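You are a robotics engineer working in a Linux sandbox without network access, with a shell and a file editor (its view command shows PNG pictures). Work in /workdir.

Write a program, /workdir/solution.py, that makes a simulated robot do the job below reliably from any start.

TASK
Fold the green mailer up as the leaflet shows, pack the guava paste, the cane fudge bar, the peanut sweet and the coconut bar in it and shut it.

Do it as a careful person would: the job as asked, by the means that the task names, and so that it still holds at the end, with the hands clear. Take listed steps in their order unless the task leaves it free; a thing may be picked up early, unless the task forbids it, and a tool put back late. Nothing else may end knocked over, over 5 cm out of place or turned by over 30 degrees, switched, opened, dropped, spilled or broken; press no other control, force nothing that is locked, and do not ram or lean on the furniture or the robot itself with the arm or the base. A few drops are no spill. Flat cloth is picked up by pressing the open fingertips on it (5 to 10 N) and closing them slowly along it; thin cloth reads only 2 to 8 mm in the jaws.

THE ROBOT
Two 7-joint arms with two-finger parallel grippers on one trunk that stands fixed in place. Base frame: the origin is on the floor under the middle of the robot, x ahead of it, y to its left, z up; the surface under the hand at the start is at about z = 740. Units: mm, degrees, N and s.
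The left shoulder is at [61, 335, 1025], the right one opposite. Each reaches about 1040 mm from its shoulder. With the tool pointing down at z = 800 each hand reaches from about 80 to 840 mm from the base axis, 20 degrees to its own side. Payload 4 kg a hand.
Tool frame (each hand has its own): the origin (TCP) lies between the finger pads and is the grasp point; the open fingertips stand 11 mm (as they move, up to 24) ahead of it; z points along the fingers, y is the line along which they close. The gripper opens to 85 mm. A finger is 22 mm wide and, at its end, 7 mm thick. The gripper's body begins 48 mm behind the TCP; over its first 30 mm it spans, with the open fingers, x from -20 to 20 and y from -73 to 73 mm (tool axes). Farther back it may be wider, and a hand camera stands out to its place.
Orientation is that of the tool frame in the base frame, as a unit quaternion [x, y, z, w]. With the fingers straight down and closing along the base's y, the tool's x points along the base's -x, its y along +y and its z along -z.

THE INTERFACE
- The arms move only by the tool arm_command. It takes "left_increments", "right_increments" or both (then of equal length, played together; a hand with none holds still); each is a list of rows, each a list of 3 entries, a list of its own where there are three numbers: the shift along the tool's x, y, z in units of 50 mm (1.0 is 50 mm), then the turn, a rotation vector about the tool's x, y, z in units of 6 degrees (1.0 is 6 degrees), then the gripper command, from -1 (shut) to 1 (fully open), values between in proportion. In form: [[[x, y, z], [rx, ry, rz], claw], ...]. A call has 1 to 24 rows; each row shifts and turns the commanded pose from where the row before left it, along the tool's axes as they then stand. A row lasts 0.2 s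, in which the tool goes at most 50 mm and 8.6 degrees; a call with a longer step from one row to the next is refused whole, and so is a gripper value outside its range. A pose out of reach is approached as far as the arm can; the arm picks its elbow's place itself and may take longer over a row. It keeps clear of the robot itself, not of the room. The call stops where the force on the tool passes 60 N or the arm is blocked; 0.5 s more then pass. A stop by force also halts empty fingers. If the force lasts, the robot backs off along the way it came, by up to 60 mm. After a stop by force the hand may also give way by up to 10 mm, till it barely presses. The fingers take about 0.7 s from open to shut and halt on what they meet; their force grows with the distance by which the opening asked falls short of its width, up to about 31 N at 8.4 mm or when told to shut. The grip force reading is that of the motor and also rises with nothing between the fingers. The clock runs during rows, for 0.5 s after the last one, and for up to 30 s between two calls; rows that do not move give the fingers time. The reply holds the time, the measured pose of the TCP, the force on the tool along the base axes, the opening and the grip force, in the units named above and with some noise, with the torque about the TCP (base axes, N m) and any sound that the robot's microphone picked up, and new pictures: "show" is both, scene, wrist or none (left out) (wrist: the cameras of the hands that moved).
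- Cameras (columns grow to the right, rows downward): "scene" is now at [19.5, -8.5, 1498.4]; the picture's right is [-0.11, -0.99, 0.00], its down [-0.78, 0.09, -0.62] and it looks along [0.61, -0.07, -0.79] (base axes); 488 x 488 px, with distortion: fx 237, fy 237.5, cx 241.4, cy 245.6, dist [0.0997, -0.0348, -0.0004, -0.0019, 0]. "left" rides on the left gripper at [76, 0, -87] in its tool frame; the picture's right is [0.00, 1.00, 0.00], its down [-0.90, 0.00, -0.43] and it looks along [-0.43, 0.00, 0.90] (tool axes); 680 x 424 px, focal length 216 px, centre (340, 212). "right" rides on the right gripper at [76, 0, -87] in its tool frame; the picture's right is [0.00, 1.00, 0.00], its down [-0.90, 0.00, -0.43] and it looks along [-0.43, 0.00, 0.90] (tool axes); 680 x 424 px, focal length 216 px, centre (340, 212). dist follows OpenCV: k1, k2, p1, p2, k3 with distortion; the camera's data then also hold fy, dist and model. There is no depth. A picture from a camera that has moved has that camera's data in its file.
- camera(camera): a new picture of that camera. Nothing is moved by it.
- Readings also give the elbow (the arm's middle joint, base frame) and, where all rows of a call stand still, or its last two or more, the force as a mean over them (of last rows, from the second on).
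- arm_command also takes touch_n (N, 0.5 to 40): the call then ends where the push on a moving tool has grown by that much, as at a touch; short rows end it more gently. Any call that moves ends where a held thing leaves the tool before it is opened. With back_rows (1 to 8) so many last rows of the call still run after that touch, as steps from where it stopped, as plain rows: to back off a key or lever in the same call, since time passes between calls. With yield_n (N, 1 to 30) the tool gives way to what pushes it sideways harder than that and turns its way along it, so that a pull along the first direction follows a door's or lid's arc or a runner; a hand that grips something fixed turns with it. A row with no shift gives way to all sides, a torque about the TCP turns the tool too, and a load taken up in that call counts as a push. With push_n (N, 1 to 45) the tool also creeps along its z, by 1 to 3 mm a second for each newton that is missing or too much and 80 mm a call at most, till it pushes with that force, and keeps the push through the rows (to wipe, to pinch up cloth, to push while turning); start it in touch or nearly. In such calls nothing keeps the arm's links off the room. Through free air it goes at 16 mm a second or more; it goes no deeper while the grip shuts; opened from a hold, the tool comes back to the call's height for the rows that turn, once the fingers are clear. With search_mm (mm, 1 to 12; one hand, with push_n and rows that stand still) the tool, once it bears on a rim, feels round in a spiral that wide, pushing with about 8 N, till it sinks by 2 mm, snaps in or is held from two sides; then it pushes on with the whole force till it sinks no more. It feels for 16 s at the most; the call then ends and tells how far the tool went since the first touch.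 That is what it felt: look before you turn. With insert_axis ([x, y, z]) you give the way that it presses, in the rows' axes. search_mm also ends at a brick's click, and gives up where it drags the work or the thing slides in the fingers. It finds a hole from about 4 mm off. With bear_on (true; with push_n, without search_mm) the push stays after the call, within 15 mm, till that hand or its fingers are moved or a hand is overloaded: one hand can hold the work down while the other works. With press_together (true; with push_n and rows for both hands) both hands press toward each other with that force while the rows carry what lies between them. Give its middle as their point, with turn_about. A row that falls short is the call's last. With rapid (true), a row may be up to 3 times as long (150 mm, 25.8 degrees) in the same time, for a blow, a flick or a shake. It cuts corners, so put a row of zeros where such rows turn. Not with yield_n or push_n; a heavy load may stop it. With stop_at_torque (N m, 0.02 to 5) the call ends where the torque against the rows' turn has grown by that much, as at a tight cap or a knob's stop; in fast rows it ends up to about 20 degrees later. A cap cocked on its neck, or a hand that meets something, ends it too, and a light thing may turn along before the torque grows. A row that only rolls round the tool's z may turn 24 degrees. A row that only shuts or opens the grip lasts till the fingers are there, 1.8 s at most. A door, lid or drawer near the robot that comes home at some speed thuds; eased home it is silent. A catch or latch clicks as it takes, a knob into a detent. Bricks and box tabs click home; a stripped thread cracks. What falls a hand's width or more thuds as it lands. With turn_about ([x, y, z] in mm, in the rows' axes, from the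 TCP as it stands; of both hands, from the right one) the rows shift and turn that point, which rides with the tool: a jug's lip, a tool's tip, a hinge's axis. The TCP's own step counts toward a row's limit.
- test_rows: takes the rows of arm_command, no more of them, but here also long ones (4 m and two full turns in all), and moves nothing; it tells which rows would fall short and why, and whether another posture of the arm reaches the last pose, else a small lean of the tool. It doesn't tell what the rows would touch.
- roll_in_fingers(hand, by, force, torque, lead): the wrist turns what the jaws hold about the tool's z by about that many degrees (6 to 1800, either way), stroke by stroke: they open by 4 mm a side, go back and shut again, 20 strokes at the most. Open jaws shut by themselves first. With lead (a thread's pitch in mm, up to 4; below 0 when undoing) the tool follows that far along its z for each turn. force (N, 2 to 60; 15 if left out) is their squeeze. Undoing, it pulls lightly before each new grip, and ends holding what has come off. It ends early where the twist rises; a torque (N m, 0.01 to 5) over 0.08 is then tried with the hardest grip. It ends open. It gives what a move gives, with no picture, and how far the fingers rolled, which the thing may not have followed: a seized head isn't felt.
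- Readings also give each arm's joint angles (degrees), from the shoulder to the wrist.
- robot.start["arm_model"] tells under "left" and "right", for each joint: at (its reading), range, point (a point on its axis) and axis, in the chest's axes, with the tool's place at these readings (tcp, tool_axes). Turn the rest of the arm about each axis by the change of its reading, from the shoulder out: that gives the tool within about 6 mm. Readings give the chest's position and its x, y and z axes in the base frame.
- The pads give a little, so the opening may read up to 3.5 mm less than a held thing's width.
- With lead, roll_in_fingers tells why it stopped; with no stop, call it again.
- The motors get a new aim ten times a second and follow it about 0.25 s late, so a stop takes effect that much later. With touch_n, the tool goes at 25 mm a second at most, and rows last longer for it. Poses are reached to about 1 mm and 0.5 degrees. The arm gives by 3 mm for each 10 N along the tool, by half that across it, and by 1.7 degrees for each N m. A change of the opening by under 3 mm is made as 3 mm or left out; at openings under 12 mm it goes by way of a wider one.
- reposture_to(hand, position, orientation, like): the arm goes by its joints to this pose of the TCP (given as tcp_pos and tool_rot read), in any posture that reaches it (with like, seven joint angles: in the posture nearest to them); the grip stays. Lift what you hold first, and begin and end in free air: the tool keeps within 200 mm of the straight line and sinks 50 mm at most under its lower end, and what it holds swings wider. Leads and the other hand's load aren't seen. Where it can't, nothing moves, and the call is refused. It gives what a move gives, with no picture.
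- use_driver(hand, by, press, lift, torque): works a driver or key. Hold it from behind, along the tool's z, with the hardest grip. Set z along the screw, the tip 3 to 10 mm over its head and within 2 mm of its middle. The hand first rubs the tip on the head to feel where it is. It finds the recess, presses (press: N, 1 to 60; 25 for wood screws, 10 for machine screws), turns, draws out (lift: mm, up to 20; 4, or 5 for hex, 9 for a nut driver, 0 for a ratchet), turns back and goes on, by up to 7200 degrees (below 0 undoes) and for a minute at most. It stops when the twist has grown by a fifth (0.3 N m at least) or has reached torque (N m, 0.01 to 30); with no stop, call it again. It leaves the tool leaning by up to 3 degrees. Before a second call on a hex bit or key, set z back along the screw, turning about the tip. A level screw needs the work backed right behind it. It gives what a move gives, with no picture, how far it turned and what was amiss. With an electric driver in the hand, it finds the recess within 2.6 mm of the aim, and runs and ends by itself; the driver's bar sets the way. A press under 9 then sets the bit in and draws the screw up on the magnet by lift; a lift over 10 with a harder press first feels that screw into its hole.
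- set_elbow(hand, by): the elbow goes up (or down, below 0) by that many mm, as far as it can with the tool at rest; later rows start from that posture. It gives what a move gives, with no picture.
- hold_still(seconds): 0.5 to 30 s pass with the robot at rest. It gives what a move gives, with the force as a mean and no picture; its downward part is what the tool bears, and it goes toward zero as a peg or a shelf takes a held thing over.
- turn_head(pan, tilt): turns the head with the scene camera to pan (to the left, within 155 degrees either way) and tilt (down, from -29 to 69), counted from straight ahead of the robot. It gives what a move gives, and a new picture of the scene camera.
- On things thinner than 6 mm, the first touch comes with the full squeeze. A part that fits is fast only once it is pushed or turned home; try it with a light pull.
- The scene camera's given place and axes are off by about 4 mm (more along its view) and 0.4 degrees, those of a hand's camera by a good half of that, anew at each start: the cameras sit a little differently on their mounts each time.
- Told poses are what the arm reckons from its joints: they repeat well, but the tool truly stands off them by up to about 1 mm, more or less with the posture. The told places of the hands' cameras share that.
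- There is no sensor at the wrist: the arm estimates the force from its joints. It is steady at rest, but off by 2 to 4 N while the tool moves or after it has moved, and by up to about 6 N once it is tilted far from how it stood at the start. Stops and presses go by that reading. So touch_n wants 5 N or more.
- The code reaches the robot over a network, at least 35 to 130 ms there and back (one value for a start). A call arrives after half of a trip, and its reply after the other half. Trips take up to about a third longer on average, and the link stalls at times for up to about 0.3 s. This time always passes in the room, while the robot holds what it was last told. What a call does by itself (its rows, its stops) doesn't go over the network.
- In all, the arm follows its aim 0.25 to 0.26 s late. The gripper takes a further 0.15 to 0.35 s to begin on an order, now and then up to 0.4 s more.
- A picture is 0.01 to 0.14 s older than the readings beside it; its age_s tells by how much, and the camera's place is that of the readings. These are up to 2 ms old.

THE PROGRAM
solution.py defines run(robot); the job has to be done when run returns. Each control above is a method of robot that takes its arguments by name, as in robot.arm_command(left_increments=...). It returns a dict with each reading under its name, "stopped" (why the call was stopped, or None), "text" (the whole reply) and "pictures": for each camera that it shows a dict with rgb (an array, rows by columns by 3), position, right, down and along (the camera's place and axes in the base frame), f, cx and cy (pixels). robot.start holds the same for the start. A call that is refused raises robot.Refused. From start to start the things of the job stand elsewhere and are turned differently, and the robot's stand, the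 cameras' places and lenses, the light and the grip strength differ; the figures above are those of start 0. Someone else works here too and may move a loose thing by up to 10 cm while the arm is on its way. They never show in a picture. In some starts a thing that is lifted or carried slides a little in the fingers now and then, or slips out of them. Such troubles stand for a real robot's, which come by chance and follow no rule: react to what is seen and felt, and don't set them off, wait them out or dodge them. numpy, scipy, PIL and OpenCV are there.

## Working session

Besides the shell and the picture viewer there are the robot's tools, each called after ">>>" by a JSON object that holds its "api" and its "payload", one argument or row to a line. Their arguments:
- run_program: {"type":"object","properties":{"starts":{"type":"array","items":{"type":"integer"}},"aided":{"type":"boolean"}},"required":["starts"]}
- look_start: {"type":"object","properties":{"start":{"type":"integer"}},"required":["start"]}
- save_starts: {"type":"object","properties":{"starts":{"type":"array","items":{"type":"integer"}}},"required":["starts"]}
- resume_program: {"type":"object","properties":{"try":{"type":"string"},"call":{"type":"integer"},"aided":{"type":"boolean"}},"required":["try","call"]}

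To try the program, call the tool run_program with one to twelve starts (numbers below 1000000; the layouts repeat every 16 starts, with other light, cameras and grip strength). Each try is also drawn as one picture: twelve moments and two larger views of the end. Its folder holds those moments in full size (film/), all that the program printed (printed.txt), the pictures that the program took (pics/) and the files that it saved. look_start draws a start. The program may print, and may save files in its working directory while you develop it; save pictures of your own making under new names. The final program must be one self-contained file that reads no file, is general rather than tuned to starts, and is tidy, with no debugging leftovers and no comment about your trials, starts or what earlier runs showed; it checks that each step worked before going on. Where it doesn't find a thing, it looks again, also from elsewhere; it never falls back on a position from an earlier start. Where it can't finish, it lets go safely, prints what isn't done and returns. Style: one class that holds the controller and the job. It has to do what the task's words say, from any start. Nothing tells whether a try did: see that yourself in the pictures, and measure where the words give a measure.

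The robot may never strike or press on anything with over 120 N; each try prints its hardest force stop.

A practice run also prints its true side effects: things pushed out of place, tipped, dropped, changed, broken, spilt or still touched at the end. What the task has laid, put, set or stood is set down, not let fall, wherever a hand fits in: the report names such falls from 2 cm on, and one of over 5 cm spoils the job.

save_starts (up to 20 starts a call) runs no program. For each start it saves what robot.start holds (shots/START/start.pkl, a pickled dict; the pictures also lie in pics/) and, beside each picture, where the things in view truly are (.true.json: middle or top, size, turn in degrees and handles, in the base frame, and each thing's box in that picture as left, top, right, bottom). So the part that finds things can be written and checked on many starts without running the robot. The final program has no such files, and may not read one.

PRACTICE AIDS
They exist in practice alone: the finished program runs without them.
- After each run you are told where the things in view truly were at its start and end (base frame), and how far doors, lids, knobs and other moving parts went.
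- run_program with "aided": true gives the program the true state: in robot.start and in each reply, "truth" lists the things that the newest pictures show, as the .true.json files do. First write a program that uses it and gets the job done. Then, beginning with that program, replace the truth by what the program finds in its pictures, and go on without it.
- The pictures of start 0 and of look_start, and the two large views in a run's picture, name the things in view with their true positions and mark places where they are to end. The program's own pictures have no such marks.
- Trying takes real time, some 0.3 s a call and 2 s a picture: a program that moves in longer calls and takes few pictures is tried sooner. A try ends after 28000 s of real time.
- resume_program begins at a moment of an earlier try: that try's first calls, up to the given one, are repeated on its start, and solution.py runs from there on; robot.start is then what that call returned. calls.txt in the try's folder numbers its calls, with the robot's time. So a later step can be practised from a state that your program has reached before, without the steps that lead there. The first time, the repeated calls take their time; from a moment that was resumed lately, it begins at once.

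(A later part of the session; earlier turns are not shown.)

```bash
cd /workdir && cat src/a_head.py src/b_motion.py
```

```text
"""Fold the green mailer, pack the four sweets in it and shut it.

Box coordinates: u runs along the mailer's long side, v from its front wall to its lid and h up from the
table. A hand, and the side of the box that it works on, is k = 1 (right) or k = -1 (left).
"""
import cv2
import numpy as np
from scipy.linalg import block_diag
from scipy.optimize import minimize
from scipy.spatial.transform import Rotation

HANDS = {1: 'right', -1: 'left'}
CAMERAS = ('scene', 'left', 'right')
MOUNT_SPREAD = {'scene': (4, 0.4), 'left': (2.3, 0.25), 'right': (2.3, 0.25)}  # mm and degrees
TABLE = 740.0
UP = np.array([0.0, 0.0, 1.0])
DOWN = np.diag([-1.0, 1.0, -1.0])  # fingers down, closing along y, camera toward the robot
ELBOW_OUT = [-35, 38, -75, 88, 35, 84, 138]  # joint angles to start work from
ELBOW_OUT_CAMERA_IN = [-25, 70, -92, 65, 68, 97, 40]
SHOULDER = np.array([61, 335, 1025])
WRIST = 310  # from the TCP back to the wrist
ARM = 705  # from the shoulder to the wrist, nearly stretched
SKIN = 1.25  # half the card's thickness
TIP = 24.2  # the shut fingertips stand this far ahead of the TCP
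CREASE_TIME = 16  # seconds that a wall is held overbent, so that it springs back to upright
HALF_SHUT = 56  # the lid's angle while the tuck flap is folded
SHUT_HEIGHT = 55.5  # of the shut lid near its front edge
PIVOT = (0, 48)  # the middle of the flat blank
WORK_ZONE = [(-245, 245, 15, 122), (0, 290, 122, 232)]  # the table that the hands need while they fold

# The hand as balls (x, y, z, radius) in its tool frame, and the open box as blocks (middle, half size).
HAND_SHAPE = [(0, 0, -100, 55), (0, 0, -170, 58), (0, 0, -245, 58), (0, 0, -320, 60),
              (78, 0, -98, 34), (-42, 0, -100, 28),
              *[(x, side * y, z, radius) for side in (1, -1)
                for x, y, z, radius in ((58, 25, -158, 42), (0, 50, -66, 36), (0, 48, -28, 28))]]
OPEN_BOX = [((0, 0, 0), (97, 60, 60)), ((0, 55, 0), (131, 15, 160)), ((0, 55, 0), (80, 22, 218))]

# The die-cut blank. Panel: (parent, point on its crease, axis of the crease, outline).
PANELS = {
    'base': (None, None, None, [(-93, -54), (93, -54), (93, 54), (-93, 54)]),
    'front': ('base', (0, -54), (-1, 0), [(-89.5, -111.5), (89.5, -111.5), (89.5, -54), (-89.5, -54)]),
    'back': ('base', (0, 54), (1, 0), [(-89.5, 54), (89.5, 54), (89.5, 112), (-89.5, 112)]),
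    'lid': ('back', (0, 112), (1, 0), [(-83, 112), (83, 112), (83, 217), (-83, 217)]),
    'tuck': ('lid', (0, 217), (1, 0), [(-77.5, 217), (77.5, 217), (77.5, 249), (71.5, 261.5), (58, 268),
                                       (-58, 268), (-71.5, 261.5), (-77.5, 249)]),
}
EAR = [(89.5, 57), (136, 57), (139, 61), (139, 93), (114.5, 107.5), (89.5, 109)]
SIDE = {
    'front ear': ('front', 89.5, [(u, -v) for u, v in EAR]),
    'back ear': ('back', 89.5, EAR),
    'outer': ('base', 93, [(93, -55), (151, -55), (151, 55), (93, 55)]),
    'top': ('outer', 151, [(151, -51), (158, -51), (158, 51), (151, 51)]),
    'inner': ('top', 158, [(158, -51), (213.5, -48), (213.5, 48), (158, 51)]),
    'wing': ('lid', 83, [(83, 113), (98, 119), (110, 129), (122.5, 144), (130.5, 159), (130.5, 192), (83, 209.5)]),
}
PANELS.update({(name, k): ((parent, k) if parent in SIDE else parent, (crease * k, 0), (0, -k),
                           [(u * k, v) for u, v in outline])
               for k in HANDS for name, (parent, crease, outline) in SIDE.items()})
LID = ('lid', 'tuck', ('wing', 1), ('wing', -1))

# Sweet: length, width, height, whether its wrapper is dark with light print, and the ranges of its top's
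# redness (log r/g) and yellowness (log gg/rb) against the table's. In glare a sweet can pass for one that
# comes later in this list.
SWEETS = {
    'guava paste': (66, 40, 20, True, (0.0, 3.0), (-3.0, -0.3)),
    'cane fudge bar': (64, 38, 20, True, (-0.17, 0.17), (-0.22, 0.35)),
    'peanut sweet': (58, 38, 18, False, (-0.35, 0.12), (0.07, 3.0)),
    'coconut bar': (68, 34, 18, False, (-0.45, -0.13), (-0.15, 0.1)),
}


def sind(angle):
    return np.sin(np.radians(angle))


def cosd(angle):
    return np.cos(np.radians(angle))


def wrap(angle, period=360):
    return (angle + period / 2) % period - period / 2


def rot(axis, angle):
    """Matrix of a turn by angle degrees about axis."""
    return cv2.Rodrigues(np.asarray(axis, float) * np.radians(angle) / np.linalg.norm(axis))[0]


def reach(opening):
    """How far the fingertips stand ahead of the TCP at this opening."""
    return np.sqrt(57.5 ** 2 - (opening / 2 - 5.5) ** 2) - 33


class Job:
    """The controller and the job. A step that can't be finished raises RuntimeError."""

    def __init__(self, robot):
        self.robot = robot
        self.state = robot.start
        self.aim = {k: self.pose(k) for k in HANDS}
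        self.grip = {k: min(85.0, self.width(k)) for k in HANDS}
        self.mount = {camera: np.zeros(6) for camera in CAMERAS}
        self.mount_certainty = np.eye(18)
        self.box = np.zeros(3)
        self.angles = dict.fromkeys(PANELS, 0.0)
        self.rim, self.face = self.samples()
        self.sweets = {}
        self.packed = []
        self.edge = None
        self.table_views = []
        self.clicks = 0
        self.working = 1

    def pose(self, k):
        hand = HANDS[k]
        return (np.array(self.state[hand + '_tcp_pos'], float),
                Rotation.from_quat(self.state[hand + '_tool_rot']).as_matrix())

    def width(self, k):
        return float(self.state[HANDS[k] + '_gripper_width'])

    # ---------------------------------------------------------------- moving

    def note(self, reply):
        self.state = reply
        self.clicks += reply['text'].count('click')

    def path(self, k, way, step, turn):
        """One pose a row through the waypoints (position, orientation, opening); what is left out stays."""
        now, poses = (*self.aim[k], self.grip[k]), []
        for point in way:
            goal = [old if new is None else new for old, new in zip(now, (*point, None, None))]
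            shift = np.asarray(goal[0], float) - now[0]
            twist = Rotation.from_matrix(now[1].T @ goal[1]).as_rotvec()
            count = int(max(np.linalg.norm(shift) / step, np.degrees(np.linalg.norm(twist)) / turn) - 1e-6) + 1
            poses += [(now[0] + shift * i / count, now[1] @ cv2.Rodrigues(twist * i / count)[0], goal[2])
                      for i in range(1, count + 1)]
            now = poses[-1]
        return poses or [now]

    def row(self, k, position, orientation, opening):
        last_position, last_orientation = self.aim[k]
        self.aim[k], self.grip[k] = (position, orientation), opening
        return [(last_orientation.T @ (position - last_position) / 50).round(6).tolist(),
                (Rotation.from_matrix(last_orientation.T @ orientation).as_rotvec(degrees=True) / 6).round(6).tolist(),
                float(np.clip(opening / 42.5 - 1, -1, 1))]

    def move_both(self, ways, step=45, turn=8, rest=0, loaded=False, **options):
        """Play each hand's waypoints together, step mm and turn degrees a row, then rest so many rows.

        Returns False where a touch ended the move or, in a loaded move, the load left the fingers.
        """
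        paths = {k: self.path(k, way, step, turn) for k, way in ways.items()}
        count = max(map(len, paths.values())) + rest
        paths = {k: poses + poses[-1:] * (count - len(poses)) for k, poses in paths.items()}
        for first in range(0, count, 24):
            rows = {HANDS[k] + '_increments': [self.row(k, *pose) for pose in poses[first:first + 24]]
                    for k, poses in paths.items()}
            self.note(self.robot.arm_command(**rows, **options))
            stopped, text = self.state['stopped'], self.state['text']
            if not stopped and 'short by' not in text:
                continue
            aimed, self.aim = self.aim, {k: self.pose(k) for k in HANDS}
            if stopped and 'held thing' in text and not loaded:
                done = first + int(text.split('in row ')[1].split()[0].strip(':,')) - 1
                rest_of_way = {k: paths[k][done:] if k in paths else [aimed[k]] for k in HANDS}
                return self.move_both(rest_of_way, max(step, 25), turn, **options)
            if stopped and ('held thing' in text or 'touch_n' in options):
                return False
            raise RuntimeError(stopped or 'a pose is out of reach')
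        return True

    def move(self, k, *way, **options):
        self.working = k
        return self.move_both({k: way}, **options)

    def wait(self, seconds):
        self.note(self.robot.hold_still(seconds=seconds))

    def raised(self, k, by):
        return (self.aim[k][0] + UP * by,)

    def drawn_back(self, k, by):
        return (self.aim[k][0] - self.aim[k][1][:, 2] * by,)

    def reposture(self, k, orientation, like):
        """Turn the hand and bring its arm's joints near to like: where it is or, failing that, a little aside."""
        start = self.aim[k][0]
        for aside in ((0, 0, 0), (60, 0, 0), (0, -60 * k, 40), (-40, -30 * k, 60), (70, -80 * k, 0)):
            if any(aside):
                self.move(k, (start + aside,))
            try:
                self.state = self.robot.reposture_to(hand=HANDS[k], position=(start + aside).tolist(), like=like,
                                                     orientation=Rotation.from_matrix(orientation).as_quat().tolist())
            except self.robot.Refused:
                continue
            self.aim[k] = start + aside, orientation
            return
        raise RuntimeError('the arm finds no way to its working posture')

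    def go_home(self):
        """Both hands high over the table's sides, fingers down, each arm with its elbow out and its wrist unwound."""
        self.move_both({k: [self.raised(k, max(0, TABLE + 200 - self.aim[k][0][2])),
                            (np.array([520, -330 * k, 1070]),)] for k in HANDS})
        for k in HANDS:
            self.reposture(k, DOWN, ELBOW_OUT)

    def withdraw(self):
        """Let go and bring the hands clear: first the working one, while the other still holds the box."""
        for k in (self.working, -self.working):
            opening = min(85, max(self.grip[k], self.width(k) + 22)) if self.width(k) > 1.5 else None
            self.move(k, (*self.pose(k), opening), step=8, rest=4)
            self.move(k, self.raised(k, 3))
            self.move(k, self.drawn_back(k, 90), step=15)
        self.go_home()

    # ---------------------------------------------------------------- poses in box coordinates

    def axes(self):
        return rot(UP, self.box[2])

    def at(self, u, v, h):
        return np.array([*self.box[:2], TABLE]) + self.axes() @ [u, v, h]

    def local(self, k):
        return self.axes().T @ (self.pose(k)[0] - self.at(0, 0, 0))

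    def shifted(self, k, u, v, h):
        return (self.aim[k][0] + self.axes() @ [u, v, h],)

    def lean(self, k, tilt=0, toward=0, yaw=0):
        """Fingers down and closing along u, the wrist leaning by tilt toward an azimuth (0 outward, 90 the lid)."""
        axis = [-sind(toward), k * cosd(toward), 0]
        return self.axes() @ rot(axis, tilt) @ rot(UP, 90 + k * yaw) @ DOWN

    def tip_at(self, u, v, h, orientation, opening=0):
        """The waypoint that puts the middle of the fingertips at a point."""
        return self.at(u, v, h) - orientation[:, 2] * reach(opening), orientation, opening

    def touch(self, point, into, orientation):
        """The waypoint at which the shut fingertips touch the plane through point, going along into."""
        normal = self.axes() @ into
        x, y, z = orientation.T @ normal
        proud = 11 * abs(x) + max(7 * abs(y), 12 * abs(y) - 6 * z)
        return self.at(*point) - orientation[:, 2] * TIP - normal * proud, orientation, 0

    def perch(self, k):
        """The waypoint beside the box from which the hand's camera looks down on it."""
        return self.tip_at(215 * k, 50, 135, self.lean(k, 15))
```

```bash
cd /workdir && cat src/e_job.py | head -420
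```

```text
    # ---------------------------------------------------------------- surveying the table

    def scan(self, spread=220):
        """Pictures of the table from both hands, first of its near half, then, turned round, of its far half."""
        views = []
        for x, z, tilt, yaw in ((560, 1030, 0, 0), (660, 975, -12, 179)):
            turned = {k: rot([0, 1, 0], tilt) @ rot(UP, -k * yaw) @ DOWN for k in HANDS}
            self.move_both({k: [([x, -spread * k, z], turned[k], 85)] for k in HANDS}, rest=2)
            views += [self.picture(camera) for camera in CAMERAS]
        self.move_both({k: [([540, -280 * k, 1030], DOWN)] for k in HANDS})
        return views

    def find_sweets(self, names, views=None):
        """Note where these sweets lie on the table, looking from other places for those not seen."""
        for spread in (220, 380, 130):
            views = views or self.scan(spread)
            for name in names:
                self.sweets[name] = self.sight([view for view in views if view['camera'] != 'scene'], name,
                                               (self.edge[0] + 260, 0), (240, 560))
            self.table_views, views = views, None
            names = [name for name in names if self.sweets[name] is None]
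            if not names:
                return
        raise RuntimeError('not found: ' + ', '.join(names))

    def survey(self):
        """Find the flat mailer, which also shows how the cameras sit, then the table's edge and the sweets."""
        self.state = self.robot.turn_head(pan=0, tilt=52)
        self.go_home()
        views = self.scan()
        self.box = np.array([610.0, 0, 0])
        self.search(views, 220, 180)
        self.fit(views)
        doubt = self.fit(views, calibrate=True)
        green, wood = self.cover([view for view in views if view['camera'] != 'scene'], [self.box])[:, 0]
        if doubt > 3 or green < 0.3 or wood > 0.1 * green:
            raise RuntimeError('the mailer is not found')
        self.edge = self.find_edge(views[1:3])
        if self.edge is None:
            raise RuntimeError("the table's edge is not found")
        self.find_sweets(list(SWEETS), views)

    def at_edge(self, inset):
        """The box pose square to the table's edge, lid away from the robot, its middle so far from the edge."""
        return np.array([self.edge[0] + inset, 0, -90 - np.degrees(np.arctan(self.edge[1]))])

    def station(self):
        """The box pose at which it is packed and shut."""
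        return np.array([max(590, self.edge[0] + 80), 0, -90])

    def off(self, pose):
        """How far (mm) the box is from a pose; along the table's edge counts less."""
        return np.linalg.norm(np.r_[self.box[:2] - pose[:2], wrap(self.box[2] - pose[2])] * [1, 0.4, 2])

    # ---------------------------------------------------------------- handling the sweets

    @staticmethod
    def grasp(pose, lean, height, size, opening=None):
        """The waypoint whose fingertips, once closed to size, stand so high over the table at pose (x, y, yaw)."""
        level = rot(UP, pose[2]) @ DOWN
        orientation = level @ rot([0, 1, 0], -lean)
        tip = np.array([*pose[:2], TABLE + height + 11 * sind(abs(lean))]) + 3 * level[:, 0]
        return tip - orientation[:, 2] * reach(size), orientation, opening

    def possible(self, k, name, pose, lean, size, box):
        """Whether hand k reaches a grasp, clear of the other sweets and of the open box (a pose, or None)."""
        position, orientation, _ = self.grasp(pose, lean, 3, size)
        wrist = position - WRIST * orientation[:, 2] - SHOULDER * [1, -k, 1]
        if max(np.linalg.norm(wrist + up) for up in (0, 100 * UP, -110 * orientation[:, 2])) > ARM:
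            return False
        fingers = [(x, side * (min(85, size + 30) / 2 + 5), 14, 8) for x in (-6, 6) for side in (1, -1)]
        balls = np.array(HAND_SHAPE + fingers)
        centres = position + balls[:, :3] @ orientation.T - [0, 0, TABLE]
        blocks = [(other, (0, 0, 0), np.array(SWEETS[key][:3]) * [0.5, 0.5, 1])
                  for key, other in self.sweets.items() if key != name and other is not None]
        blocks += [(box, *block) for block in OPEN_BOX if box is not None]
        for place, middle, half in blocks:
            local = (centres - [*place[:2], 0]) @ rot(UP, place[2]) - middle
            if (np.linalg.norm(np.maximum(np.abs(local) - half, 0), axis=1) < balls[:, 3]).any():
                return False
        return True

    def plan_grasp(self, name, pose, box, to_pack=True):
        """Hand, turn from the sweet's length, lean and width of a grasp, or None. To pack, it is across the width."""
        k = 1 if pose[1] < (0 if box is None else box[1]) else -1
        leans, turns, yaws = ((12,), (0, 180), (-165, 20)) if to_pack else (
            (12, -12, 24, -24, 34, -34), (0, 180, 90, 270), (-255, 10))
        for lean in leans:
            for turn in turns:
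                size, yaw = SWEETS[name][turn % 180 == 0], (k * (pose[2] + turn) - yaws[0]) % 360 + yaws[0]
                if yaw <= yaws[1] and self.possible(k, name, (*pose[:2], k * yaw), lean, size, box):
                    return k, k * yaw - pose[2], lean, size
        return None

    def lane(self, k, x, y):
        """The nearest place to x, y at which hand k may turn as it likes beside the open box."""
        middle = self.box[1] if self.angles['outer', k] else 0
        return np.array([x, middle - k * max(255, k * (middle - y))])

    def travel(self, k, goal, lean, height, size, opening=None, **options):
        """Go to a grasp (x, y, yaw) by the lane beside the box. The hand turns where the arm has room to."""
        def at(place, yaw=goal[2]):
            return self.grasp((*place[:2], yaw), lean, height, size, opening)

        x, y, z = self.aim[k][0]
        way = [(np.r_[self.lane(k, x, y), z],)]
        if not np.allclose(at(goal)[1], self.aim[k][1], atol=0.15):
            corner = self.lane(k, min(x, 600), y)
            way += [(np.r_[corner, z],), *[at(corner, yaw) for yaw in np.linspace(self.yaw(k), goal[2], 4)[1:]]]
        return self.move(k, *way, at(self.lane(k, *goal[:2])), at(goal), **options)

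    def yaw(self, k):
        """The hand's yaw, counted the way that its wrist is free to turn."""
        orientation = self.aim[k][1]
        return k * ((k * np.degrees(np.arctan2(-orientation[0, 1], orientation[1, 1])) + 290) % 360 - 290)

    def retire(self, k):
        """Take the hand up and into its lane, facing ahead."""
        self.move(k, self.raised(k, max(0, TABLE + 125 - self.aim[k][0][2])))
        self.travel(k, np.r_[self.lane(k, min(self.aim[k][0][0], 600), 0), 0], 0, 125, 0)

    def take(self, name, plan):
        """Pick a sweet up, looking at it on the way down, in glare from beside. Returns whether the hand has it."""
        k, turn, lean, size = plan
        opening, pose = min(85, size + 30), self.sweets[name]

        def over(height, opening=None):
            return self.grasp(pose + [0, 0, turn], lean, height, size, opening)

        def hover(distance):
            position, orientation, _ = over(3)
            return position - orientation[:, 2] * distance, orientation, opening

        def glance():
            return self.sight([self.picture(HANDS[k])], name, pose[:2], (130, 130))

        self.move(k, self.raised(k, max(0, TABLE + 120 - self.aim[k][0][2])))
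        above = np.r_[pose[:2] + hover(110)[0][:2] - hover(0)[0][:2], pose[2] + turn]
        self.travel(k, above, lean, 110 * cosd(lean), size, opening, rest=1)
        for distance in (40, 0):
            seen = glance()
            for aside in ([0, -70 * k, 0], [-70, 0, 0]):
                if seen is None:
                    self.move(k, hover(110), (hover(110)[0] + aside,), rest=1)
                    seen = glance()
                    self.move(k, hover(110))
            change = None if seen is None else np.r_[seen[:2] - pose[:2], wrap(seen[2] - pose[2], 180)]
            if seen is None or np.abs(change).max() > 15:
                self.sweets[name] = seen
                self.move(k, hover(110))
                return False
            pose = pose + change
            self.move(k, hover(distance), step=25, rest=1)
        self.sweets[name] = None
        self.move(k, *[over(3, size + 6)] * 3, over(3, size - 3), rest=4)
        if abs(self.width(k) - size) < 4 and self.move(k, over(32), step=10, rest=1, loaded=True):
            if self.width(k) > size - 2.4:
                return True
        self.release(k, size + 20)
        return False

    def release(self, k, opening):
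        self.move(k, (None, None, min(85, opening)), rest=3)
        self.move(k, self.raised(k, max(20, TABLE + 125 - self.aim[k][0][2])), step=25, rest=1)

    def shift_sweet(self, name, keep_off, box):
        """Set a sweet down on the nearest bare spot from which it can be packed, clear of the points to keep off."""
        start = self.sweets[name]
        plan = self.plan_grasp(name, start, box, to_pack=False)
        if plan is None:
            raise RuntimeError(f'the {name} is out of reach')
        k, turn, lean, size = plan
        xs, ys = np.arange(self.edge[0], 780, 10), -k * np.arange(210.0, 540, 10)
        bare = np.max([self.from_above(view, 'wood', xs, ys, 0) for view in self.table_views], 0) > 0.5
        bare |= np.hypot(xs[:, None] - start[0], ys - start[1]) < 70
        bare = cv2.erode(bare.astype(np.uint8), np.ones((9, 9)), borderValue=0)
        keep_off = np.vstack([keep_off, *[self.zone([(-35, 35, -30, 30)], pose) for other, pose in self.sweets.items()
                                          if other != name and pose is not None]])
        places = sorted((np.array([xs[i], ys[j], start[2]]) for i, j in np.argwhere(bare)),
                        key=lambda place: np.linalg.norm(place - start))
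        for place in places:
            if (np.linalg.norm(keep_off - place[:2], axis=1).min() > 55
                    and self.possible(k, name, place + [0, 0, turn], lean, size, box)
                    and all(self.plan_grasp(name, place + [12, 12 * k, yaw], self.station() if box is None else box)
                            for yaw in (-6, 6))):
                break
        else:
            raise RuntimeError(f'there is no free place for the {name}')
        if self.take(name, plan):
            goal = place + [0, 0, turn]
            if (self.travel(k, goal, lean, 32, size, step=25, loaded=True)
                    and self.move(k, self.grasp(goal, lean, 3, size), step=8, loaded=True)):
                self.sweets[name] = place
            self.release(k, size + 16)

    def pack_sweet(self, name, plan):
        """Put a sweet in the box, across it. The first two lie on the floor and the others on them."""
        k, _, lean, size = plan
        u = (-28, 29, -30, 29)[len(self.packed)]
        floor = 2 * SKIN + (SWEETS[self.packed[-2]][2] if len(self.packed) > 1 else 0)

        def place(u, v):
            return np.r_[self.at(u, v, 0)[:2], self.box[2] + 90]

        def carry(u, v, height, step):
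            return self.move(k, self.grasp(place(u, v), lean, height, size), step=step, loaded=True)

        if not self.take(name, plan):
            return
        carried = self.travel(k, place(255 * k, -20), lean, 32, size, step=30, loaded=True)
        if carried:
            self.look(-k)
        carried = (carried and carry(150 * k, -20, 32, 30) and carry(140 * k, -15, 72, 30) and carry(u, 2, 72, 30)
                   and carry(u, 2, floor + 17, 20) and carry(u, 2, floor + 3, 6) and self.width(k) > size - 2.4)
        self.release(k, size + 7)
        inside = self.sight([self.picture(HANDS[k])], name, self.box[:2], (40, 75), floor)
        self.move(k, self.grasp(place(255 * k, -20), lean, 120, size))
        if carried or inside is not None:
            self.packed.append(name)
            self.sweets[name] = place(u, 2)

    def pack(self):
        for name in SWEETS:
            for _ in range(12):
                if name in self.packed:
                    break
                if self.sweets[name] is None:
                    self.find_sweets([name])
                k = 1 if self.sweets[name][1] < self.box[1] else -1
                self.retire(-k)
                self.watch(-k)
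                plan = self.plan_grasp(name, self.sweets[name], self.box)
                if plan is None:
                    self.shift_sweet(name, self.zone([(-170, 170, -150, 330)], self.box), self.box)
                else:
                    self.pack_sweet(name, plan)
            if name not in self.packed:
                raise RuntimeError(f'the {name} is not in the box')

    # ---------------------------------------------------------------- bringing the blank to the table's edge

    @staticmethod
    def zone(rectangles, pose):
        """Points of the table all over these rectangles (u from, u to, v from, v to) at a pose."""
        points = [(u, v) for u0, u1, v0, v1 in rectangles
                  for u in np.linspace(u0, u1, 25) for v in np.linspace(v0, v1, 25)]
        return points @ rot(UP, pose[2])[:2, :2].T + pose[:2]

    def route(self, goal):
        """Poses through which the blank slides. A wide turn is made where little of it hangs over the edge."""
        turn = wrap(goal[2] - self.box[2])
        yaws = self.box[2] + np.linspace(0, turn, int(abs(turn) / 12) + 2)
        turning = [np.r_[[self.edge[0] + 175, 0] - rot(UP, yaw)[:2, :2] @ PIVOT, yaw] for yaw in yaws]
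        return [self.box, *(turning if abs(turn) > 40 else []), np.r_[goal[:2], yaws[-1]]]

    def clear_way(self, stops):
        """Shift the sweets that are in the way of the blank or the hands, or awkward to take once the box stands."""
        poses = [pose for a, b in zip(stops, stops[1:]) for pose in np.linspace(a, b, 8)]
        swept = np.vstack([self.rim[1][::2, :2] @ rot(UP, pose[2])[:2, :2].T + pose[:2] for pose in poses])
        keep_off = np.vstack([swept, self.zone(WORK_ZONE, stops[-1])])
        shifted = False
        for name, (length, width, *_) in SWEETS.items():
            for _ in range(12):
                if self.sweets[name] is None:
                    self.find_sweets([name])
                pose = self.sweets[name]
                local = np.abs((keep_off - pose[:2]) @ rot(UP, pose[2])[:2, :2])
                in_the_way = (local < [length / 2 + 8, width / 2 + 8]).all(1).any()
                if not in_the_way and self.plan_grasp(name, pose, self.station()):
                    break
                self.shift_sweet(name, keep_off, None)
                self.retire(1 if pose[1] < 0 else -1)
                shifted = True
            else:
                raise RuntimeError(f'the {name} stays in the way')
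        return shifted

    def drag(self, stops):
        """Slide the mailer through these poses under both hands, pulling on until the arms' give is made up."""
        poses = [pose for a, b in zip([self.box, *stops], stops)
                 for pose in np.linspace(a, b, int(np.linalg.norm((b - a) * [1, 1, 2.5]) / 15) + 2)[1:]]
        tips = {k: self.local(k)[:2] for k in HANDS}
        ways = {k: [(np.r_[pose[:2] + rot(UP, pose[2])[:2, :2] @ tips[k], self.aim[k][0][2]],) for pose in poses]
                for k in HANDS}
        self.move_both(ways)
        for _ in range(4):
            behind = {k: (ways[k][-1][0] - self.pose(k)[0]) * [1, 1, 0] for k in HANDS}
            if max(map(np.linalg.norm, behind.values())) < 1.5:
                break
            self.move_both({k: [(self.aim[k][0] + behind[k],)] for k in HANDS})
        self.move_both({k: [(np.r_[self.pose(k)[0][:2], self.aim[k][0][2]],)] for k in HANDS})
        self.box = stops[-1]

    def slide(self, tips, stops):
        """Press on the flat blank at tips and drag it, for as long as the fingertips stay where they were put."""
        self.move_both({k: [self.tip_at(*tips[k], 60, DOWN), self.tip_at(*tips[k], 12, DOWN)] for k in HANDS})
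        self.move_both({k: [self.tip_at(*tips[k], -6, DOWN)] for k in HANDS}, step=8)
        for _ in range(4):
            self.look(1, -1)
            if self.off(stops[-1]) < 2.5 or max(np.linalg.norm(self.local(k)[:2] - tips[k]) for k in HANDS) > 14:
                break
            self.drag(stops)
            stops = stops[-1:]
        self.move_both({k: [self.raised(k, 20), self.raised(k, 125)] for k in HANDS})

    def position(self):
        """Slide the blank to where its front wall overhangs the table's edge."""
        goal = self.at_edge(50)
        for _ in range(12):
            self.move_both({k: [([self.edge[0] + 150, -215 * k, 930], rot([1, 0, 0], 15 * k) @ DOWN, 0)]
                            for k in HANDS}, rest=1)
            self.look(1, -1)
            stops = self.route(goal)
            if self.clear_way(stops):
                continue
            if self.off(goal) < 4:
                return self.go_home()
            yaw, middle = stops[-1][2], [0, 24]
            if len(stops) > 2:
                stops = [stop for stop in stops[:-1] if abs(stop[2] - stops[0][2]) < 75]
                yaw, middle = (stops[0][2] + stops[-1][2]) / 2, [0, 10]
            self.slide({k: rot(UP, -yaw)[:2, :2] @ [0, -105 * k] + middle for k in HANDS}, stops[1:])
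        raise RuntimeError('the mailer does not slide to its place')

    # ---------------------------------------------------------------- folding the walls

    def watch(self, *hands, check=()):
        """Take these hands to their perches and look."""
        self.move_both({k: [self.perch(k)] for k in hands}, rest=1)
        return self.look(*hands, check=check)

    def press(self, k, u, v, orientation, depth=18, above=30):
        """Hold the base down with the shut fingertips; the arm's spring makes some 30 N of the depth."""
        self.move(k, self.touch((u, v, above), -UP, orientation), self.touch((u, v, 8), -UP, orientation))
        self.move(k, self.touch((u, v, 2 * SKIN - depth), -UP, orientation), step=10)
        if self.pose(k)[0][2] - self.aim[k][0][2] < depth / 2:
            raise RuntimeError('the hand does not bear on the mailer')

    def inside(self, k):
        return abs(self.local(k)[0]) < 80

    def hold(self, k, aside=True):
        """Hold the base down between the walls: aside, to leave the other hand room, or else clear of the ears."""
        u, orientation = (28, self.lean(k, 18, -25)) if aside else (14, self.lean(k, 11, -45))
        self.move(k, self.raised(k, max(0, TABLE + (40 if self.inside(k) else 110) - self.aim[k][0][2])))
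        self.press(k, u * k, 5, orientation, depth=17, above=20 if self.inside(k) else 70)

    def let_go(self, k):
        self.move(k, self.drawn_back(k, 110), self.touch((200 * k, -10, 130), -UP, self.lean(k, 15)))

    def back_wall(self):
        """Rock the blank on the table's edge to get a finger under the lid, and lift lid and wall with it."""
        self.watch(1, -1, check=['back'])
        if self.angles['back'] > 65:
            return
        if self.angles['back'] < 20 and self.off(self.at_edge(50)) > 9:
            self.position()
            self.watch(1, -1)
        low, middle, high = self.lean(1, 62, 10, -80), self.lean(1, 50, 30, -60), self.lean(1, 30, 30, -30)
        rocking = self.lean(-1, 20, -90)

        def behind(angle, u, radius, orientation):
            normal = np.array([0, -sind(angle), cosd(angle)])
            point = np.array([u, 54 + radius * cosd(angle), SKIN + radius * sind(angle)]) - SKIN * normal
            return self.touch(point, normal, orientation)

        self.move_both({-1: [self.touch((-15, -97, 30), -UP, rocking)],
                        1: [self.touch((175, 190, 70), -UP, low), self.touch((160, 186, 4), -UP, low)]})
        self.move(-1, self.touch((-15, -97, -11), -UP, rocking), step=8)
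        self.move(1, self.touch((108, 176, 4), -UP, low), step=25)
        self.move(-1, self.touch((-15, -97, 30), -UP, rocking), step=15)
        self.press(-1, -42, -20, self.lean(-1, 57, -75, 15), above=40)
        self.move(1, *[behind(angle, 105, 128, low) for angle in (20, 35, 50)], step=15)
        self.move(1, behind(65, 108, 128, low), behind(80, 108, 126, low), behind(95, 108, 122, middle), step=20)
        self.move(1, behind(105, 85, 100, middle), behind(115, 60, 70, high), behind(122, 45, 50, high),
                  *[behind(angle, 45, 46, high) for angle in (130, 145, 159)], step=15)
        self.wait(CREASE_TIME)
        self.move(1, behind(120, 45, 46, high), behind(100, 70, 46, middle), behind(85, 125, 50, middle),
                  behind(70, 175, 60, middle), step=20)
        self.angles['back'] = 85
        self.watch(1, check=['back'])
        if self.angles['back'] < 65:
            raise RuntimeError('the back wall does not stand')

    def front_wall(self):
        """Lift the overhanging front wall from below."""
        holding, pushing = self.lean(-1, 40, -5), self.lean(1, 35, -90)

        def corner(v, h):
            return self.at(28, v, h) - pushing @ [-11, 0, TIP], pushing

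        def outside(angle):
            normal = np.array([0, sind(angle), cosd(angle)])
            point = np.array([28, -54 - 44 * cosd(angle), SKIN + 44 * sind(angle)]) - SKIN * normal
            return self.touch(point, normal, pushing)

        if not self.inside(-1):
            self.watch(1, -1)
        self.move_both({-1: [self.raised(-1, 25), self.touch((-40, -10, 40), -UP, self.lean(-1, 35, -30)),
                             self.touch((-50, 17, 30), -UP, holding)],
                        1: [self.touch((150, -80, 110), -UP, self.lean(1, 10, -90)),
                            self.touch((28, -135, 40), -UP, pushing)]})
        self.press(-1, -50, 17, holding)
        self.move(1, corner(-122, 0), corner(-100, -28), step=20)
        self.move(1, corner(-92, -28), corner(-92, 14), *map(outside, (*range(45, 136, 15), 147, 157)), step=12)
        self.wait(CREASE_TIME)
        self.move(1, *map(outside, (120, 100, 80, 60)), step=20)
        self.move(1, self.raised(1, 70))
        self.hold(-1)
        self.angles['front'] = 86
        self.move(1, self.touch((200, -50, 125), -UP, self.lean(1, 20, -20)))
        self.watch(1, check=['front'])
        if self.angles['front'] < 65:
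            raise RuntimeError('the front wall does not stand')

    def ear(self, k, end):
        """Push the ear on side k at the front (-1) or back (1) flat against its wall; it springs back to square."""
        up, inward = np.array([0, end * cosd(88), sind(88)]), np.array([0, -end * sind(88), cosd(88)])

        def behind(angle):
```

```bash
cd /workdir && sed -n 420,830p src/e_job.py
```

```text
        def behind(angle):
            def blend(*values):
                return np.interp(angle, [0, 60, 100, 160], values)

            along = np.array([k * cosd(angle), 0, 0]) + inward * sind(angle)
            normal = inward * cosd(angle) - [k * sind(angle), 0, 0]
            orientation = (self.lean(k, blend(50, 45, 35, 28), blend(12, 0, -20, -45)) if end > 0 else
                           self.lean(k, blend(21, 25, 25, 22), blend(-70, -25, 0, 20)))
            point = [89.5 * k, 54 * end, SKIN] + up * blend(12, 16, 16, 11) + along * blend(38, 38, 38, 36)
            return self.touch(point - SKIN * normal, normal, orientation)

        start, side = behind(-36), self.axes() @ [k * (end > 0), 0, 0]
        self.move(k, (start[0] + 70 * side + 75 * UP, *start[1:]), (start[0] + 45 * side + 8 * UP,), start)
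        self.move(k, *map(behind, (*range(0, 166, 15), 174)), step=15, rest=8)
        self.move(k, *map(behind, (149, 124, 99, 74, 60)), step=20)
        self.move(k, self.shifted(k, 45 * k, 0, 10), self.shifted(k, 0, 0, 60))

    def ears(self, k):
        names = [('back ear', k), ('front ear', k)]
        if not self.inside(-k):
            if self.inside(k):
                self.let_go(k)
            self.hold(-k)
            self.watch(k)
        for name, end in zip(names, (1, -1)):
            if self.angles[name] < 60:
                self.ear(k, end)
                self.angles[name] = 90
        self.watch(k, check=names)
        if min(self.angles[name] for name in names) < 60:
            raise RuntimeError('an ear is not turned in')

    def upright(self):
        """Whether the front and back walls stand so that a side wall passes over their ears."""
        return self.angles['front'] > 83 and self.angles['back'] > 80

    def square(self):
        """Press the front and back walls upright again."""
        def before(v, h, u=70):
            return self.touch((-u, v, h), [0, 1, 0], self.lean(-1, 20))

        def behind(v, h, u=76):
            return self.touch((-u, v, h), [0, -1, 0], self.lean(-1, 55, 14, 14))

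        if not self.inside(1):
            self.watch(1, -1)
        for beyond in (0, 2, 4):
            self.hold(1, aside=False)
            self.move(-1, before(-60, 135, 190), before(-84, 90), before(-84, 35))
            self.move(-1, before(-53 + beyond, 35), step=10, rest=2)
            self.move(-1, before(-80, 35), before(-60, 110, 175), behind(90, 80, 200), behind(85, 40))
            self.move(-1, behind(52 - beyond, 40), step=10, rest=2)
            self.move(-1, behind(85, 40), behind(90, 80, 200))
            self.angles.update(front=87, back=87)
            self.watch(-1)
            if self.upright():
                return
        raise RuntimeError('the front and back walls are not upright')

    def overhangs(self, k):
        """Whether a finger fits under the front corner of the flat side k, clear of the table's edge."""
        x, y, _ = self.at(225 * k, -45, 0)
        return 17 < self.edge[0] + self.edge[1] * y - x < 34

    def overhang(self):
        """Slide the box out until the front corners of its flat sides overhang the table's edge."""
        if not self.inside(1):
            self.watch(1, -1)
        for _ in range(5):
            if not self.upright():
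                self.square()
            elif all(map(self.overhangs, HANDS)):
                return
            else:
                self.hold(1, aside=False)
                self.move(-1, self.touch((-160, 10, 60), -UP, self.lean(-1, 25)))
                self.press(-1, -135, 14, self.lean(-1, 25), depth=10)
                self.drag([self.at_edge(17)])
                self.move(-1, self.raised(-1, 15), self.touch((-170, 14, 60), -UP, self.lean(-1, 25)))
                self.watch(-1)
        raise RuntimeError("the box does not slide to the table's edge")

    def finger_at(self, k, u, h, lean, opening, behind, v=-12):
        """The waypoint that puts the inner finger's tip, so far behind its pad, at a point on side k."""
        position, orientation, _ = self.tip_at(u * k, v, h, self.lean(k, lean), opening)
        return position - k * orientation[:, 1] * (opening / 2 + behind), orientation, opening

    def set_side(self, k, *angles):
        self.angles.update(zip((('outer', k), ('top', k), ('inner', k)), angles))

    def lift_side(self, k):
        """Lift the flat side from below and hook one finger over it."""
        def under(u, h):
            return self.tip_at(u * k, -45, h, self.lean(k, 40))

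        def outside(angle, radius, lean, opening=0, v=-12):
            return self.finger_at(k, 93 + radius * cosd(angle) + SKIN * sind(angle),
                                  SKIN + radius * sind(angle) - SKIN * cosd(angle), lean, opening, 7, v)

        def over(angle, radius, lean):
            return self.finger_at(k, 93 - radius * sind(angle), 59 + radius * cosd(angle), lean, 48, 7)

        if not self.overhangs(k):
            raise RuntimeError("the side does not overhang the table's edge")
        self.move(k, under(250, 70), under(243, 14), step=30)
        self.move(k, under(240, -12), under(224, -28), step=10)
        self.move(k, under(204, -28), under(200, 15), outside(20, 102, 40, v=-38), outside(35, 102, 40, v=-28),
                  outside(50, 104, 40, v=-20), outside(65, 107, 45), outside(80, 109, 48), outside(90, 109, 50),
                  step=15)
        self.move(k, outside(90, 109, 50, 48), step=9, rest=2)
        self.move(k, over(15, 49, 46), over(30, 47, 39), over(45, 45, 31), over(60, 43, 22), over(75, 42, 14), step=10)

    def raise_side(self, k):
        """Raise a side that has sprung half open with one finger, the other finger standing over its inner wall."""
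        def outside(angle, lean, opening=80, away=0):
            radius = 50 + away
            return self.finger_at(k, 93 + radius * cosd(angle) + SKIN * sind(angle),
                                  SKIN + radius * sind(angle) - SKIN * cosd(angle), lean, opening, -opening)

        self.move(k, self.tip_at(215 * k, -12, 110, self.lean(k, 50), 80), outside(14, 55, away=35))
        self.move(k, outside(22, 55), outside(40, 55), outside(60, 50), outside(75, 46), outside(90, 42), step=12)
        self.move(k, outside(90, 36, 64), outside(88, 28, 52), self.finger_at(k, 56, 66, 16, 48, 0), step=8, turn=4)

    def roll_in(self, k):
        """Roll the inner wall of the raised side k down and pinch it against the outer wall."""
        def within(u, h, opening, lean=0):
            return self.finger_at(k, u, h, lean, opening, 0)

        self.clicks = 0
        self.set_side(k, 90, 90, 90)
        self.move(k, within(56, 59, 48, 8), within(56, 48, 48, 4), step=10)
        self.move(k, within(55, 35, 44), within(56, 23, 41), step=6, rest=1)
        self.move(k, within(62, 16, 34), within(69, 12, 26), step=4, rest=2)
        if self.pose(k)[0][2] - self.aim[k][0][2] > 9:
            raise RuntimeError('the inner wall is caught')
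        self.move(k, within(77, 13, 18), step=4, rest=2)
        for h in (14, 14, 16, 18, 13, 20):  # rising eases the inner wall's tabs along the floor
            self.move(k, within(89.5, h, 0), step=5, rest=4)
            if self.width(k) < 11.5:
                break
        if not 6 < self.width(k) < 11.5:
            raise RuntimeError('the side wall does not close')
        self.move(k, (None, None, 44), rest=4)
        self.move(k, self.raised(k, 72))

    def seat(self, k):
        """Press on the side wall's top until its tabs click into their slots."""
        pressing = self.lean(k, 10)
        self.move(k, self.tip_at(88 * k, -8, 80, pressing), rest=3)
        for v, depth in ((-8, 49), (-24, 45), (16, 45), (-8, 40)):
            self.move(k, *[self.tip_at(88 * k, v, h, pressing) for h in (70, 64, 56, depth)], step=8, rest=2)
            self.move(k, self.tip_at(88 * k, v, 80, pressing))
            if self.clicks >= 2:
                return
        raise RuntimeError("the side wall's tabs do not click home")

    def side_wall(self, k):
        outer = self.angles['outer', k]
        if outer < 90:
            (self.raise_side if outer else self.lift_side)(k)
            self.roll_in(k)
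        self.seat(k)

    def astride(self, k, h, opening):
        return self.at(89.5 * k, -8, h + TIP), self.lean(k), opening

    def pinch_wall(self, k):
        """Hold the box down by a finished side wall."""
        self.move(k, self.astride(k, 85, 36), rest=2)
        self.move(k, self.astride(k, 35, 36), self.astride(k, 35, 0), step=25, rest=3)
        if not 6 < self.width(k) < 13:
            raise RuntimeError('the side wall is not between the fingers')
        self.move(k, self.astride(k, 31, 0))

    def move_box(self, goal):
        """Move the box to a pose by its pinched left wall."""
        self.move(-1, self.astride(-1, 40, 0))
        self.box = goal
        self.move(-1, self.astride(-1, 40, 0), self.astride(-1, 34, 0), step=25)

    def review_side(self, k):
        """With both hands clear, see whether side k lies flat, has sprung half open or stands."""
        self.watch(1, -1, check=[('outer', k)])
        outer = self.angles['outer', k]
        self.set_side(k, *((0, 0, 0) if outer < 25 else (outer, 40, 45) if outer < 80 else (90, 90, 90)))
        self.look(1, -1)

    def left_side(self):
        if not self.inside(1):
            self.review_side(-1)
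            if not self.angles['outer', -1]:
                self.overhang()
            elif not self.upright():
                self.square()
        self.hold(1)
        self.side_wall(-1)

    def right_side(self):
        if not self.inside(1):
            self.review_side(1)
        self.pinch_wall(-1)
        if self.inside(1):
            self.let_go(1)
        self.watch(1)
        if not self.angles['outer', 1] and not self.overhangs(1):
            self.move_box(self.at_edge(19))
            self.move(-1, self.astride(-1, 31, 0))
            self.look(1)
        self.side_wall(1)

    def carry_in(self):
        """Move the box from the table's edge to where it is packed and shut."""
        if self.grip[-1] > 0 or self.width(-1) < 6:
            self.watch(1, -1)
            self.pinch_wall(-1)
        self.move(1, self.raised(1, 40), self.tip_at(260, -10, 140, self.lean(1, 15)))
        self.move_box(self.station())
        self.move(-1, self.astride(-1, 34, 40), rest=4)
        self.move(-1, self.astride(-1, 130, 40), self.tip_at(-230, -20, 130, self.lean(-1), 40))
        self.go_home()
        self.watch(1, -1)
        if self.off(self.station()) > 20:
            raise RuntimeError('the box is not where it was to go')

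    # ---------------------------------------------------------------- shutting the lid

    @staticmethod
    def lid_axes(angle):
        """The lid's hinge, the way along the lid from it and the lid's inward normal."""
        return np.array([[0, 54, 59.25], [0, -sind(angle), cosd(angle)], [0, -cosd(angle), -sind(angle)]])

    def tool_axes(self, x, z):
        return self.axes() @ np.column_stack([x, np.cross(z, x), z])

    def on_wing(self, k, fold, lid, height=68, opening=0):
        hinge, along, inward = self.lid_axes(lid)
        wing = np.array([k * cosd(fold), 0, 0]) + inward * sind(fold)
        point = hinge + [83 * k, 0, 0] + wing * 26 + along * (height + TIP)
        return self.at(*point), self.tool_axes(-wing, -along), opening

    def on_tuck(self, fold, u=66, opening=0):
        hinge, along, inward = self.lid_axes(HALF_SHUT)
        tuck = along * cosd(fold) + inward * sind(fold)
        point = hinge + along * 105 + tuck * 41 + [u + TIP, 0, 0]
        return self.at(*point), self.tool_axes(-tuck, [-1, 0, 0]), opening

    def brace(self, lid, back=1, up=0):
        """The left hand lying on the lid with its fingertips behind the back wall, so that lid and box both stay."""
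        hinge, along, inward = self.lid_axes(lid - 36)
        point = hinge + [0, back, up] - inward * 11.5 + along * (TIP - 17)
        return self.at(*point), self.tool_axes([1, 0, 0], -along), 0

    def edge_at(self, point, into, orientation):
        """The waypoint at which the fingertips' leading edge, going along into, is at a point."""
        x, y, _ = orientation.T @ self.axes() @ into
        return self.at(*point) - orientation @ [11 * np.tanh(3 * x), 7 * np.tanh(3 * y), TIP], orientation, 0

    def has_card(self, k):
        return 1.2 < self.width(k) < 6

    def fold_wings(self):
        """Pinch both wings, fold them in and lean the lid by them until they are inside the walls."""
        lid, folds = self.angles['lid'], {k: self.angles['wing', k] for k in HANDS}
        self.move_both({k: [self.on_wing(k, folds[k], lid, 125, 40)] for k in HANDS})
        self.move_both({k: [self.on_wing(k, folds[k], lid, 68, 40), self.on_wing(k, folds[k], lid)] for k in HANDS},
                       step=20, rest=4)
        if not all(map(self.has_card, HANDS)):
            raise RuntimeError('a wing is not between the fingers')
        self.angles.update(zip(LID, (30, self.angles['tuck'], 84, 84)))  # as they spring back if let go
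        self.move_both({k: [self.on_wing(k, fold, lid) for fold in np.linspace(folds[k], 93, 9)[1:]] for k in HANDS},
                       turn=6)
        self.move_both({k: [self.on_wing(k, 93, angle) for angle in np.linspace(lid, HALF_SHUT, 9)[1:]]
                        + [self.on_wing(k, 90, HALF_SHUT)] for k in HANDS}, turn=4, rest=2)
        if not all(map(self.has_card, HANDS)):
            raise RuntimeError('a wing has slipped from the fingers')

    def leave_wing(self, k):
        self.move(k, self.on_wing(k, 90, HALF_SHUT, 68, 16), rest=3)
        self.move(k, self.on_wing(k, 90, HALF_SHUT, 125, 16), step=20)

    def brace_lid(self):
        above = self.brace(HALF_SHUT, 25, 60)
        self.move(-1, self.shifted(-1, -70, 0, 0), (self.at(-170, 10, 190), *above[1:]),
                  (above[0] + self.axes() @ [-100, 0, 20],), above)
        self.move(-1, self.brace(HALF_SHUT, 12, 8), self.brace(HALF_SHUT), step=15)

    def fold_tuck(self):
        """The right hand takes the tuck flap and folds it, while the left changes over to bracing the lid."""
        start = self.angles['tuck']
        self.leave_wing(1)
        self.move(1, self.shifted(1, 70, 0, 0), self.on_tuck(start, 130, 50))
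        self.move(1, self.on_tuck(start, 66, 50), self.on_tuck(start), step=20, rest=4)
        if not self.has_card(1):
            raise RuntimeError('the tuck flap is not between the fingers')
        self.leave_wing(-1)
        self.brace_lid()
        self.angles['tuck'] = 60
        self.move(1, *map(self.on_tuck, np.linspace(start, 95, 13)[1:]), turn=2, rest=5)
        self.move(1, *map(self.on_tuck, np.linspace(95, 58, 5)[1:]), turn=3)
        self.move(1, self.on_tuck(58, 66, 24), rest=3)
        self.move(1, self.on_tuck(58, 130, 24))

    def close_lid(self):
        """A fingertip steers the tuck flap inside the front wall as the lid comes down."""
        steering = self.lean(1, 58, -40, 130)

        def on_flap(lid, fold, radius=45):
            hinge, along, inward = self.lid_axes(lid)
            normal = inward * cosd(fold) - along * sind(fold)
            point = hinge + along * 105 + (along * cosd(fold) + inward * sind(fold)) * radius - normal * SKIN
            return self.edge_at(point, normal, steering)

        self.move(1, (self.at(150, -90, 170), steering, 0), on_flap(HALF_SHUT, 10))
        self.move(1, *[on_flap(HALF_SHUT, fold, min(45, 72 - 0.295 * fold)) for fold in range(40, 121, 10)], step=8)
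        self.move_both({1: [on_flap(60, 120, 36), on_flap(64, 118, 33), on_flap(69, 112, 27)],
                        -1: [self.brace(60), self.brace(64), self.brace(69)]}, step=12)
        self.move(1, self.shifted(1, 15, -25, 10), self.shifted(1, 120, -30, 30))
        self.move(-1, self.brace(76), self.brace(83), self.brace(88), turn=3)
        self.move(-1, self.brace(80, 10, 25), self.brace(HALF_SHUT, 0, 60))

    def press_lid(self, k, orientation):
        """Press the lid home near its front edge, until the fingertips bear on it at the height of a shut lid."""
        def on_lid(u, h):
            return self.touch((u, -28, h), -UP, orientation)

        for u in (0, -40, 40, 0):
            self.move(k, on_lid(u, 115), on_lid(u, 85))
            self.move(k, on_lid(u, 48), step=5, rest=5)
            height = 48 + self.pose(k)[0][2] - self.aim[k][0][2]
            self.move(k, on_lid(u, 60), on_lid(u, 115), step=25)
            if abs(height - SHUT_HEIGHT) < 3.5:
                return
        raise RuntimeError('the lid does not go home')

    def shut(self):
        """Shut the lid, going on from how far its wings and its flap are seen to be folded."""
        self.watch(1, -1, check=LID)
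        if self.off(self.station()) > 20:
            self.carry_in()
        self.move_both({k: [(self.at(260 * k, 0, 300),)] for k in HANDS})
        for k in HANDS:
            self.reposture(k, self.on_wing(k, 0, 0)[1], ELBOW_OUT_CAMERA_IN)
        if self.angles['lid'] < 70:
            if self.angles['tuck'] < 30:
                self.fold_wings()
                self.fold_tuck()
            else:
                self.brace_lid()
            self.close_lid()
        self.angles.update(dict.fromkeys(LID, 90))
        self.press_lid(-1, self.brace(HALF_SHUT)[1])
        self.go_home()
        self.watch(1, -1, check=LID)
        if min(self.angles[name] for name in LID) < 80:
            raise RuntimeError('the lid is not shut')
        if self.angles['back'] + self.angles['lid'] < 178.5:
            self.press_lid(1, self.lean(1, 15))
        self.move_both({k: [(self.at(260 * k, 0, 280),)] for k in HANDS})

    # ---------------------------------------------------------------- the whole job

    def steps(self):
        return [('finding the things', self.survey),
                ("bringing the mailer to the table's edge", self.position),
                ('raising the back wall', self.back_wall),
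                ('raising the front wall', self.front_wall),
                ('turning the right ears in', lambda: self.ears(1)),
                ('turning the left ears in', lambda: self.ears(-1)),
                ('squaring the walls', self.square),
                ('sliding the box out', self.overhang),
                ('rolling the left side in', self.left_side),
                ('rolling the right side in', self.right_side),
                ('moving the box back from the edge', self.carry_in),
                ('packing the sweets', self.pack),
                ('shutting the lid', self.shut)]

    def attempt(self, what, step):
        """Do a step; after trouble, clear the hands and try it again."""
        for _ in range(3):
            try:
                step()
                return True
            except (RuntimeError, self.robot.Refused) as trouble:
                print(f'Trouble in {what}: {trouble}')
            try:
                self.withdraw()
            except (RuntimeError, self.robot.Refused) as trouble:
                print(f'Trouble in clearing the hands: {trouble}')
        return False

    def work(self):
        steps = self.steps()
        for index, (what, step) in enumerate(steps):
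            if not self.attempt(what, step):
                print('Not done: ' + '; '.join(what for what, _ in steps[index:]))
                return
        print('The mailer is folded, packed and shut.')


def run(robot):
    Job(robot).work()
```

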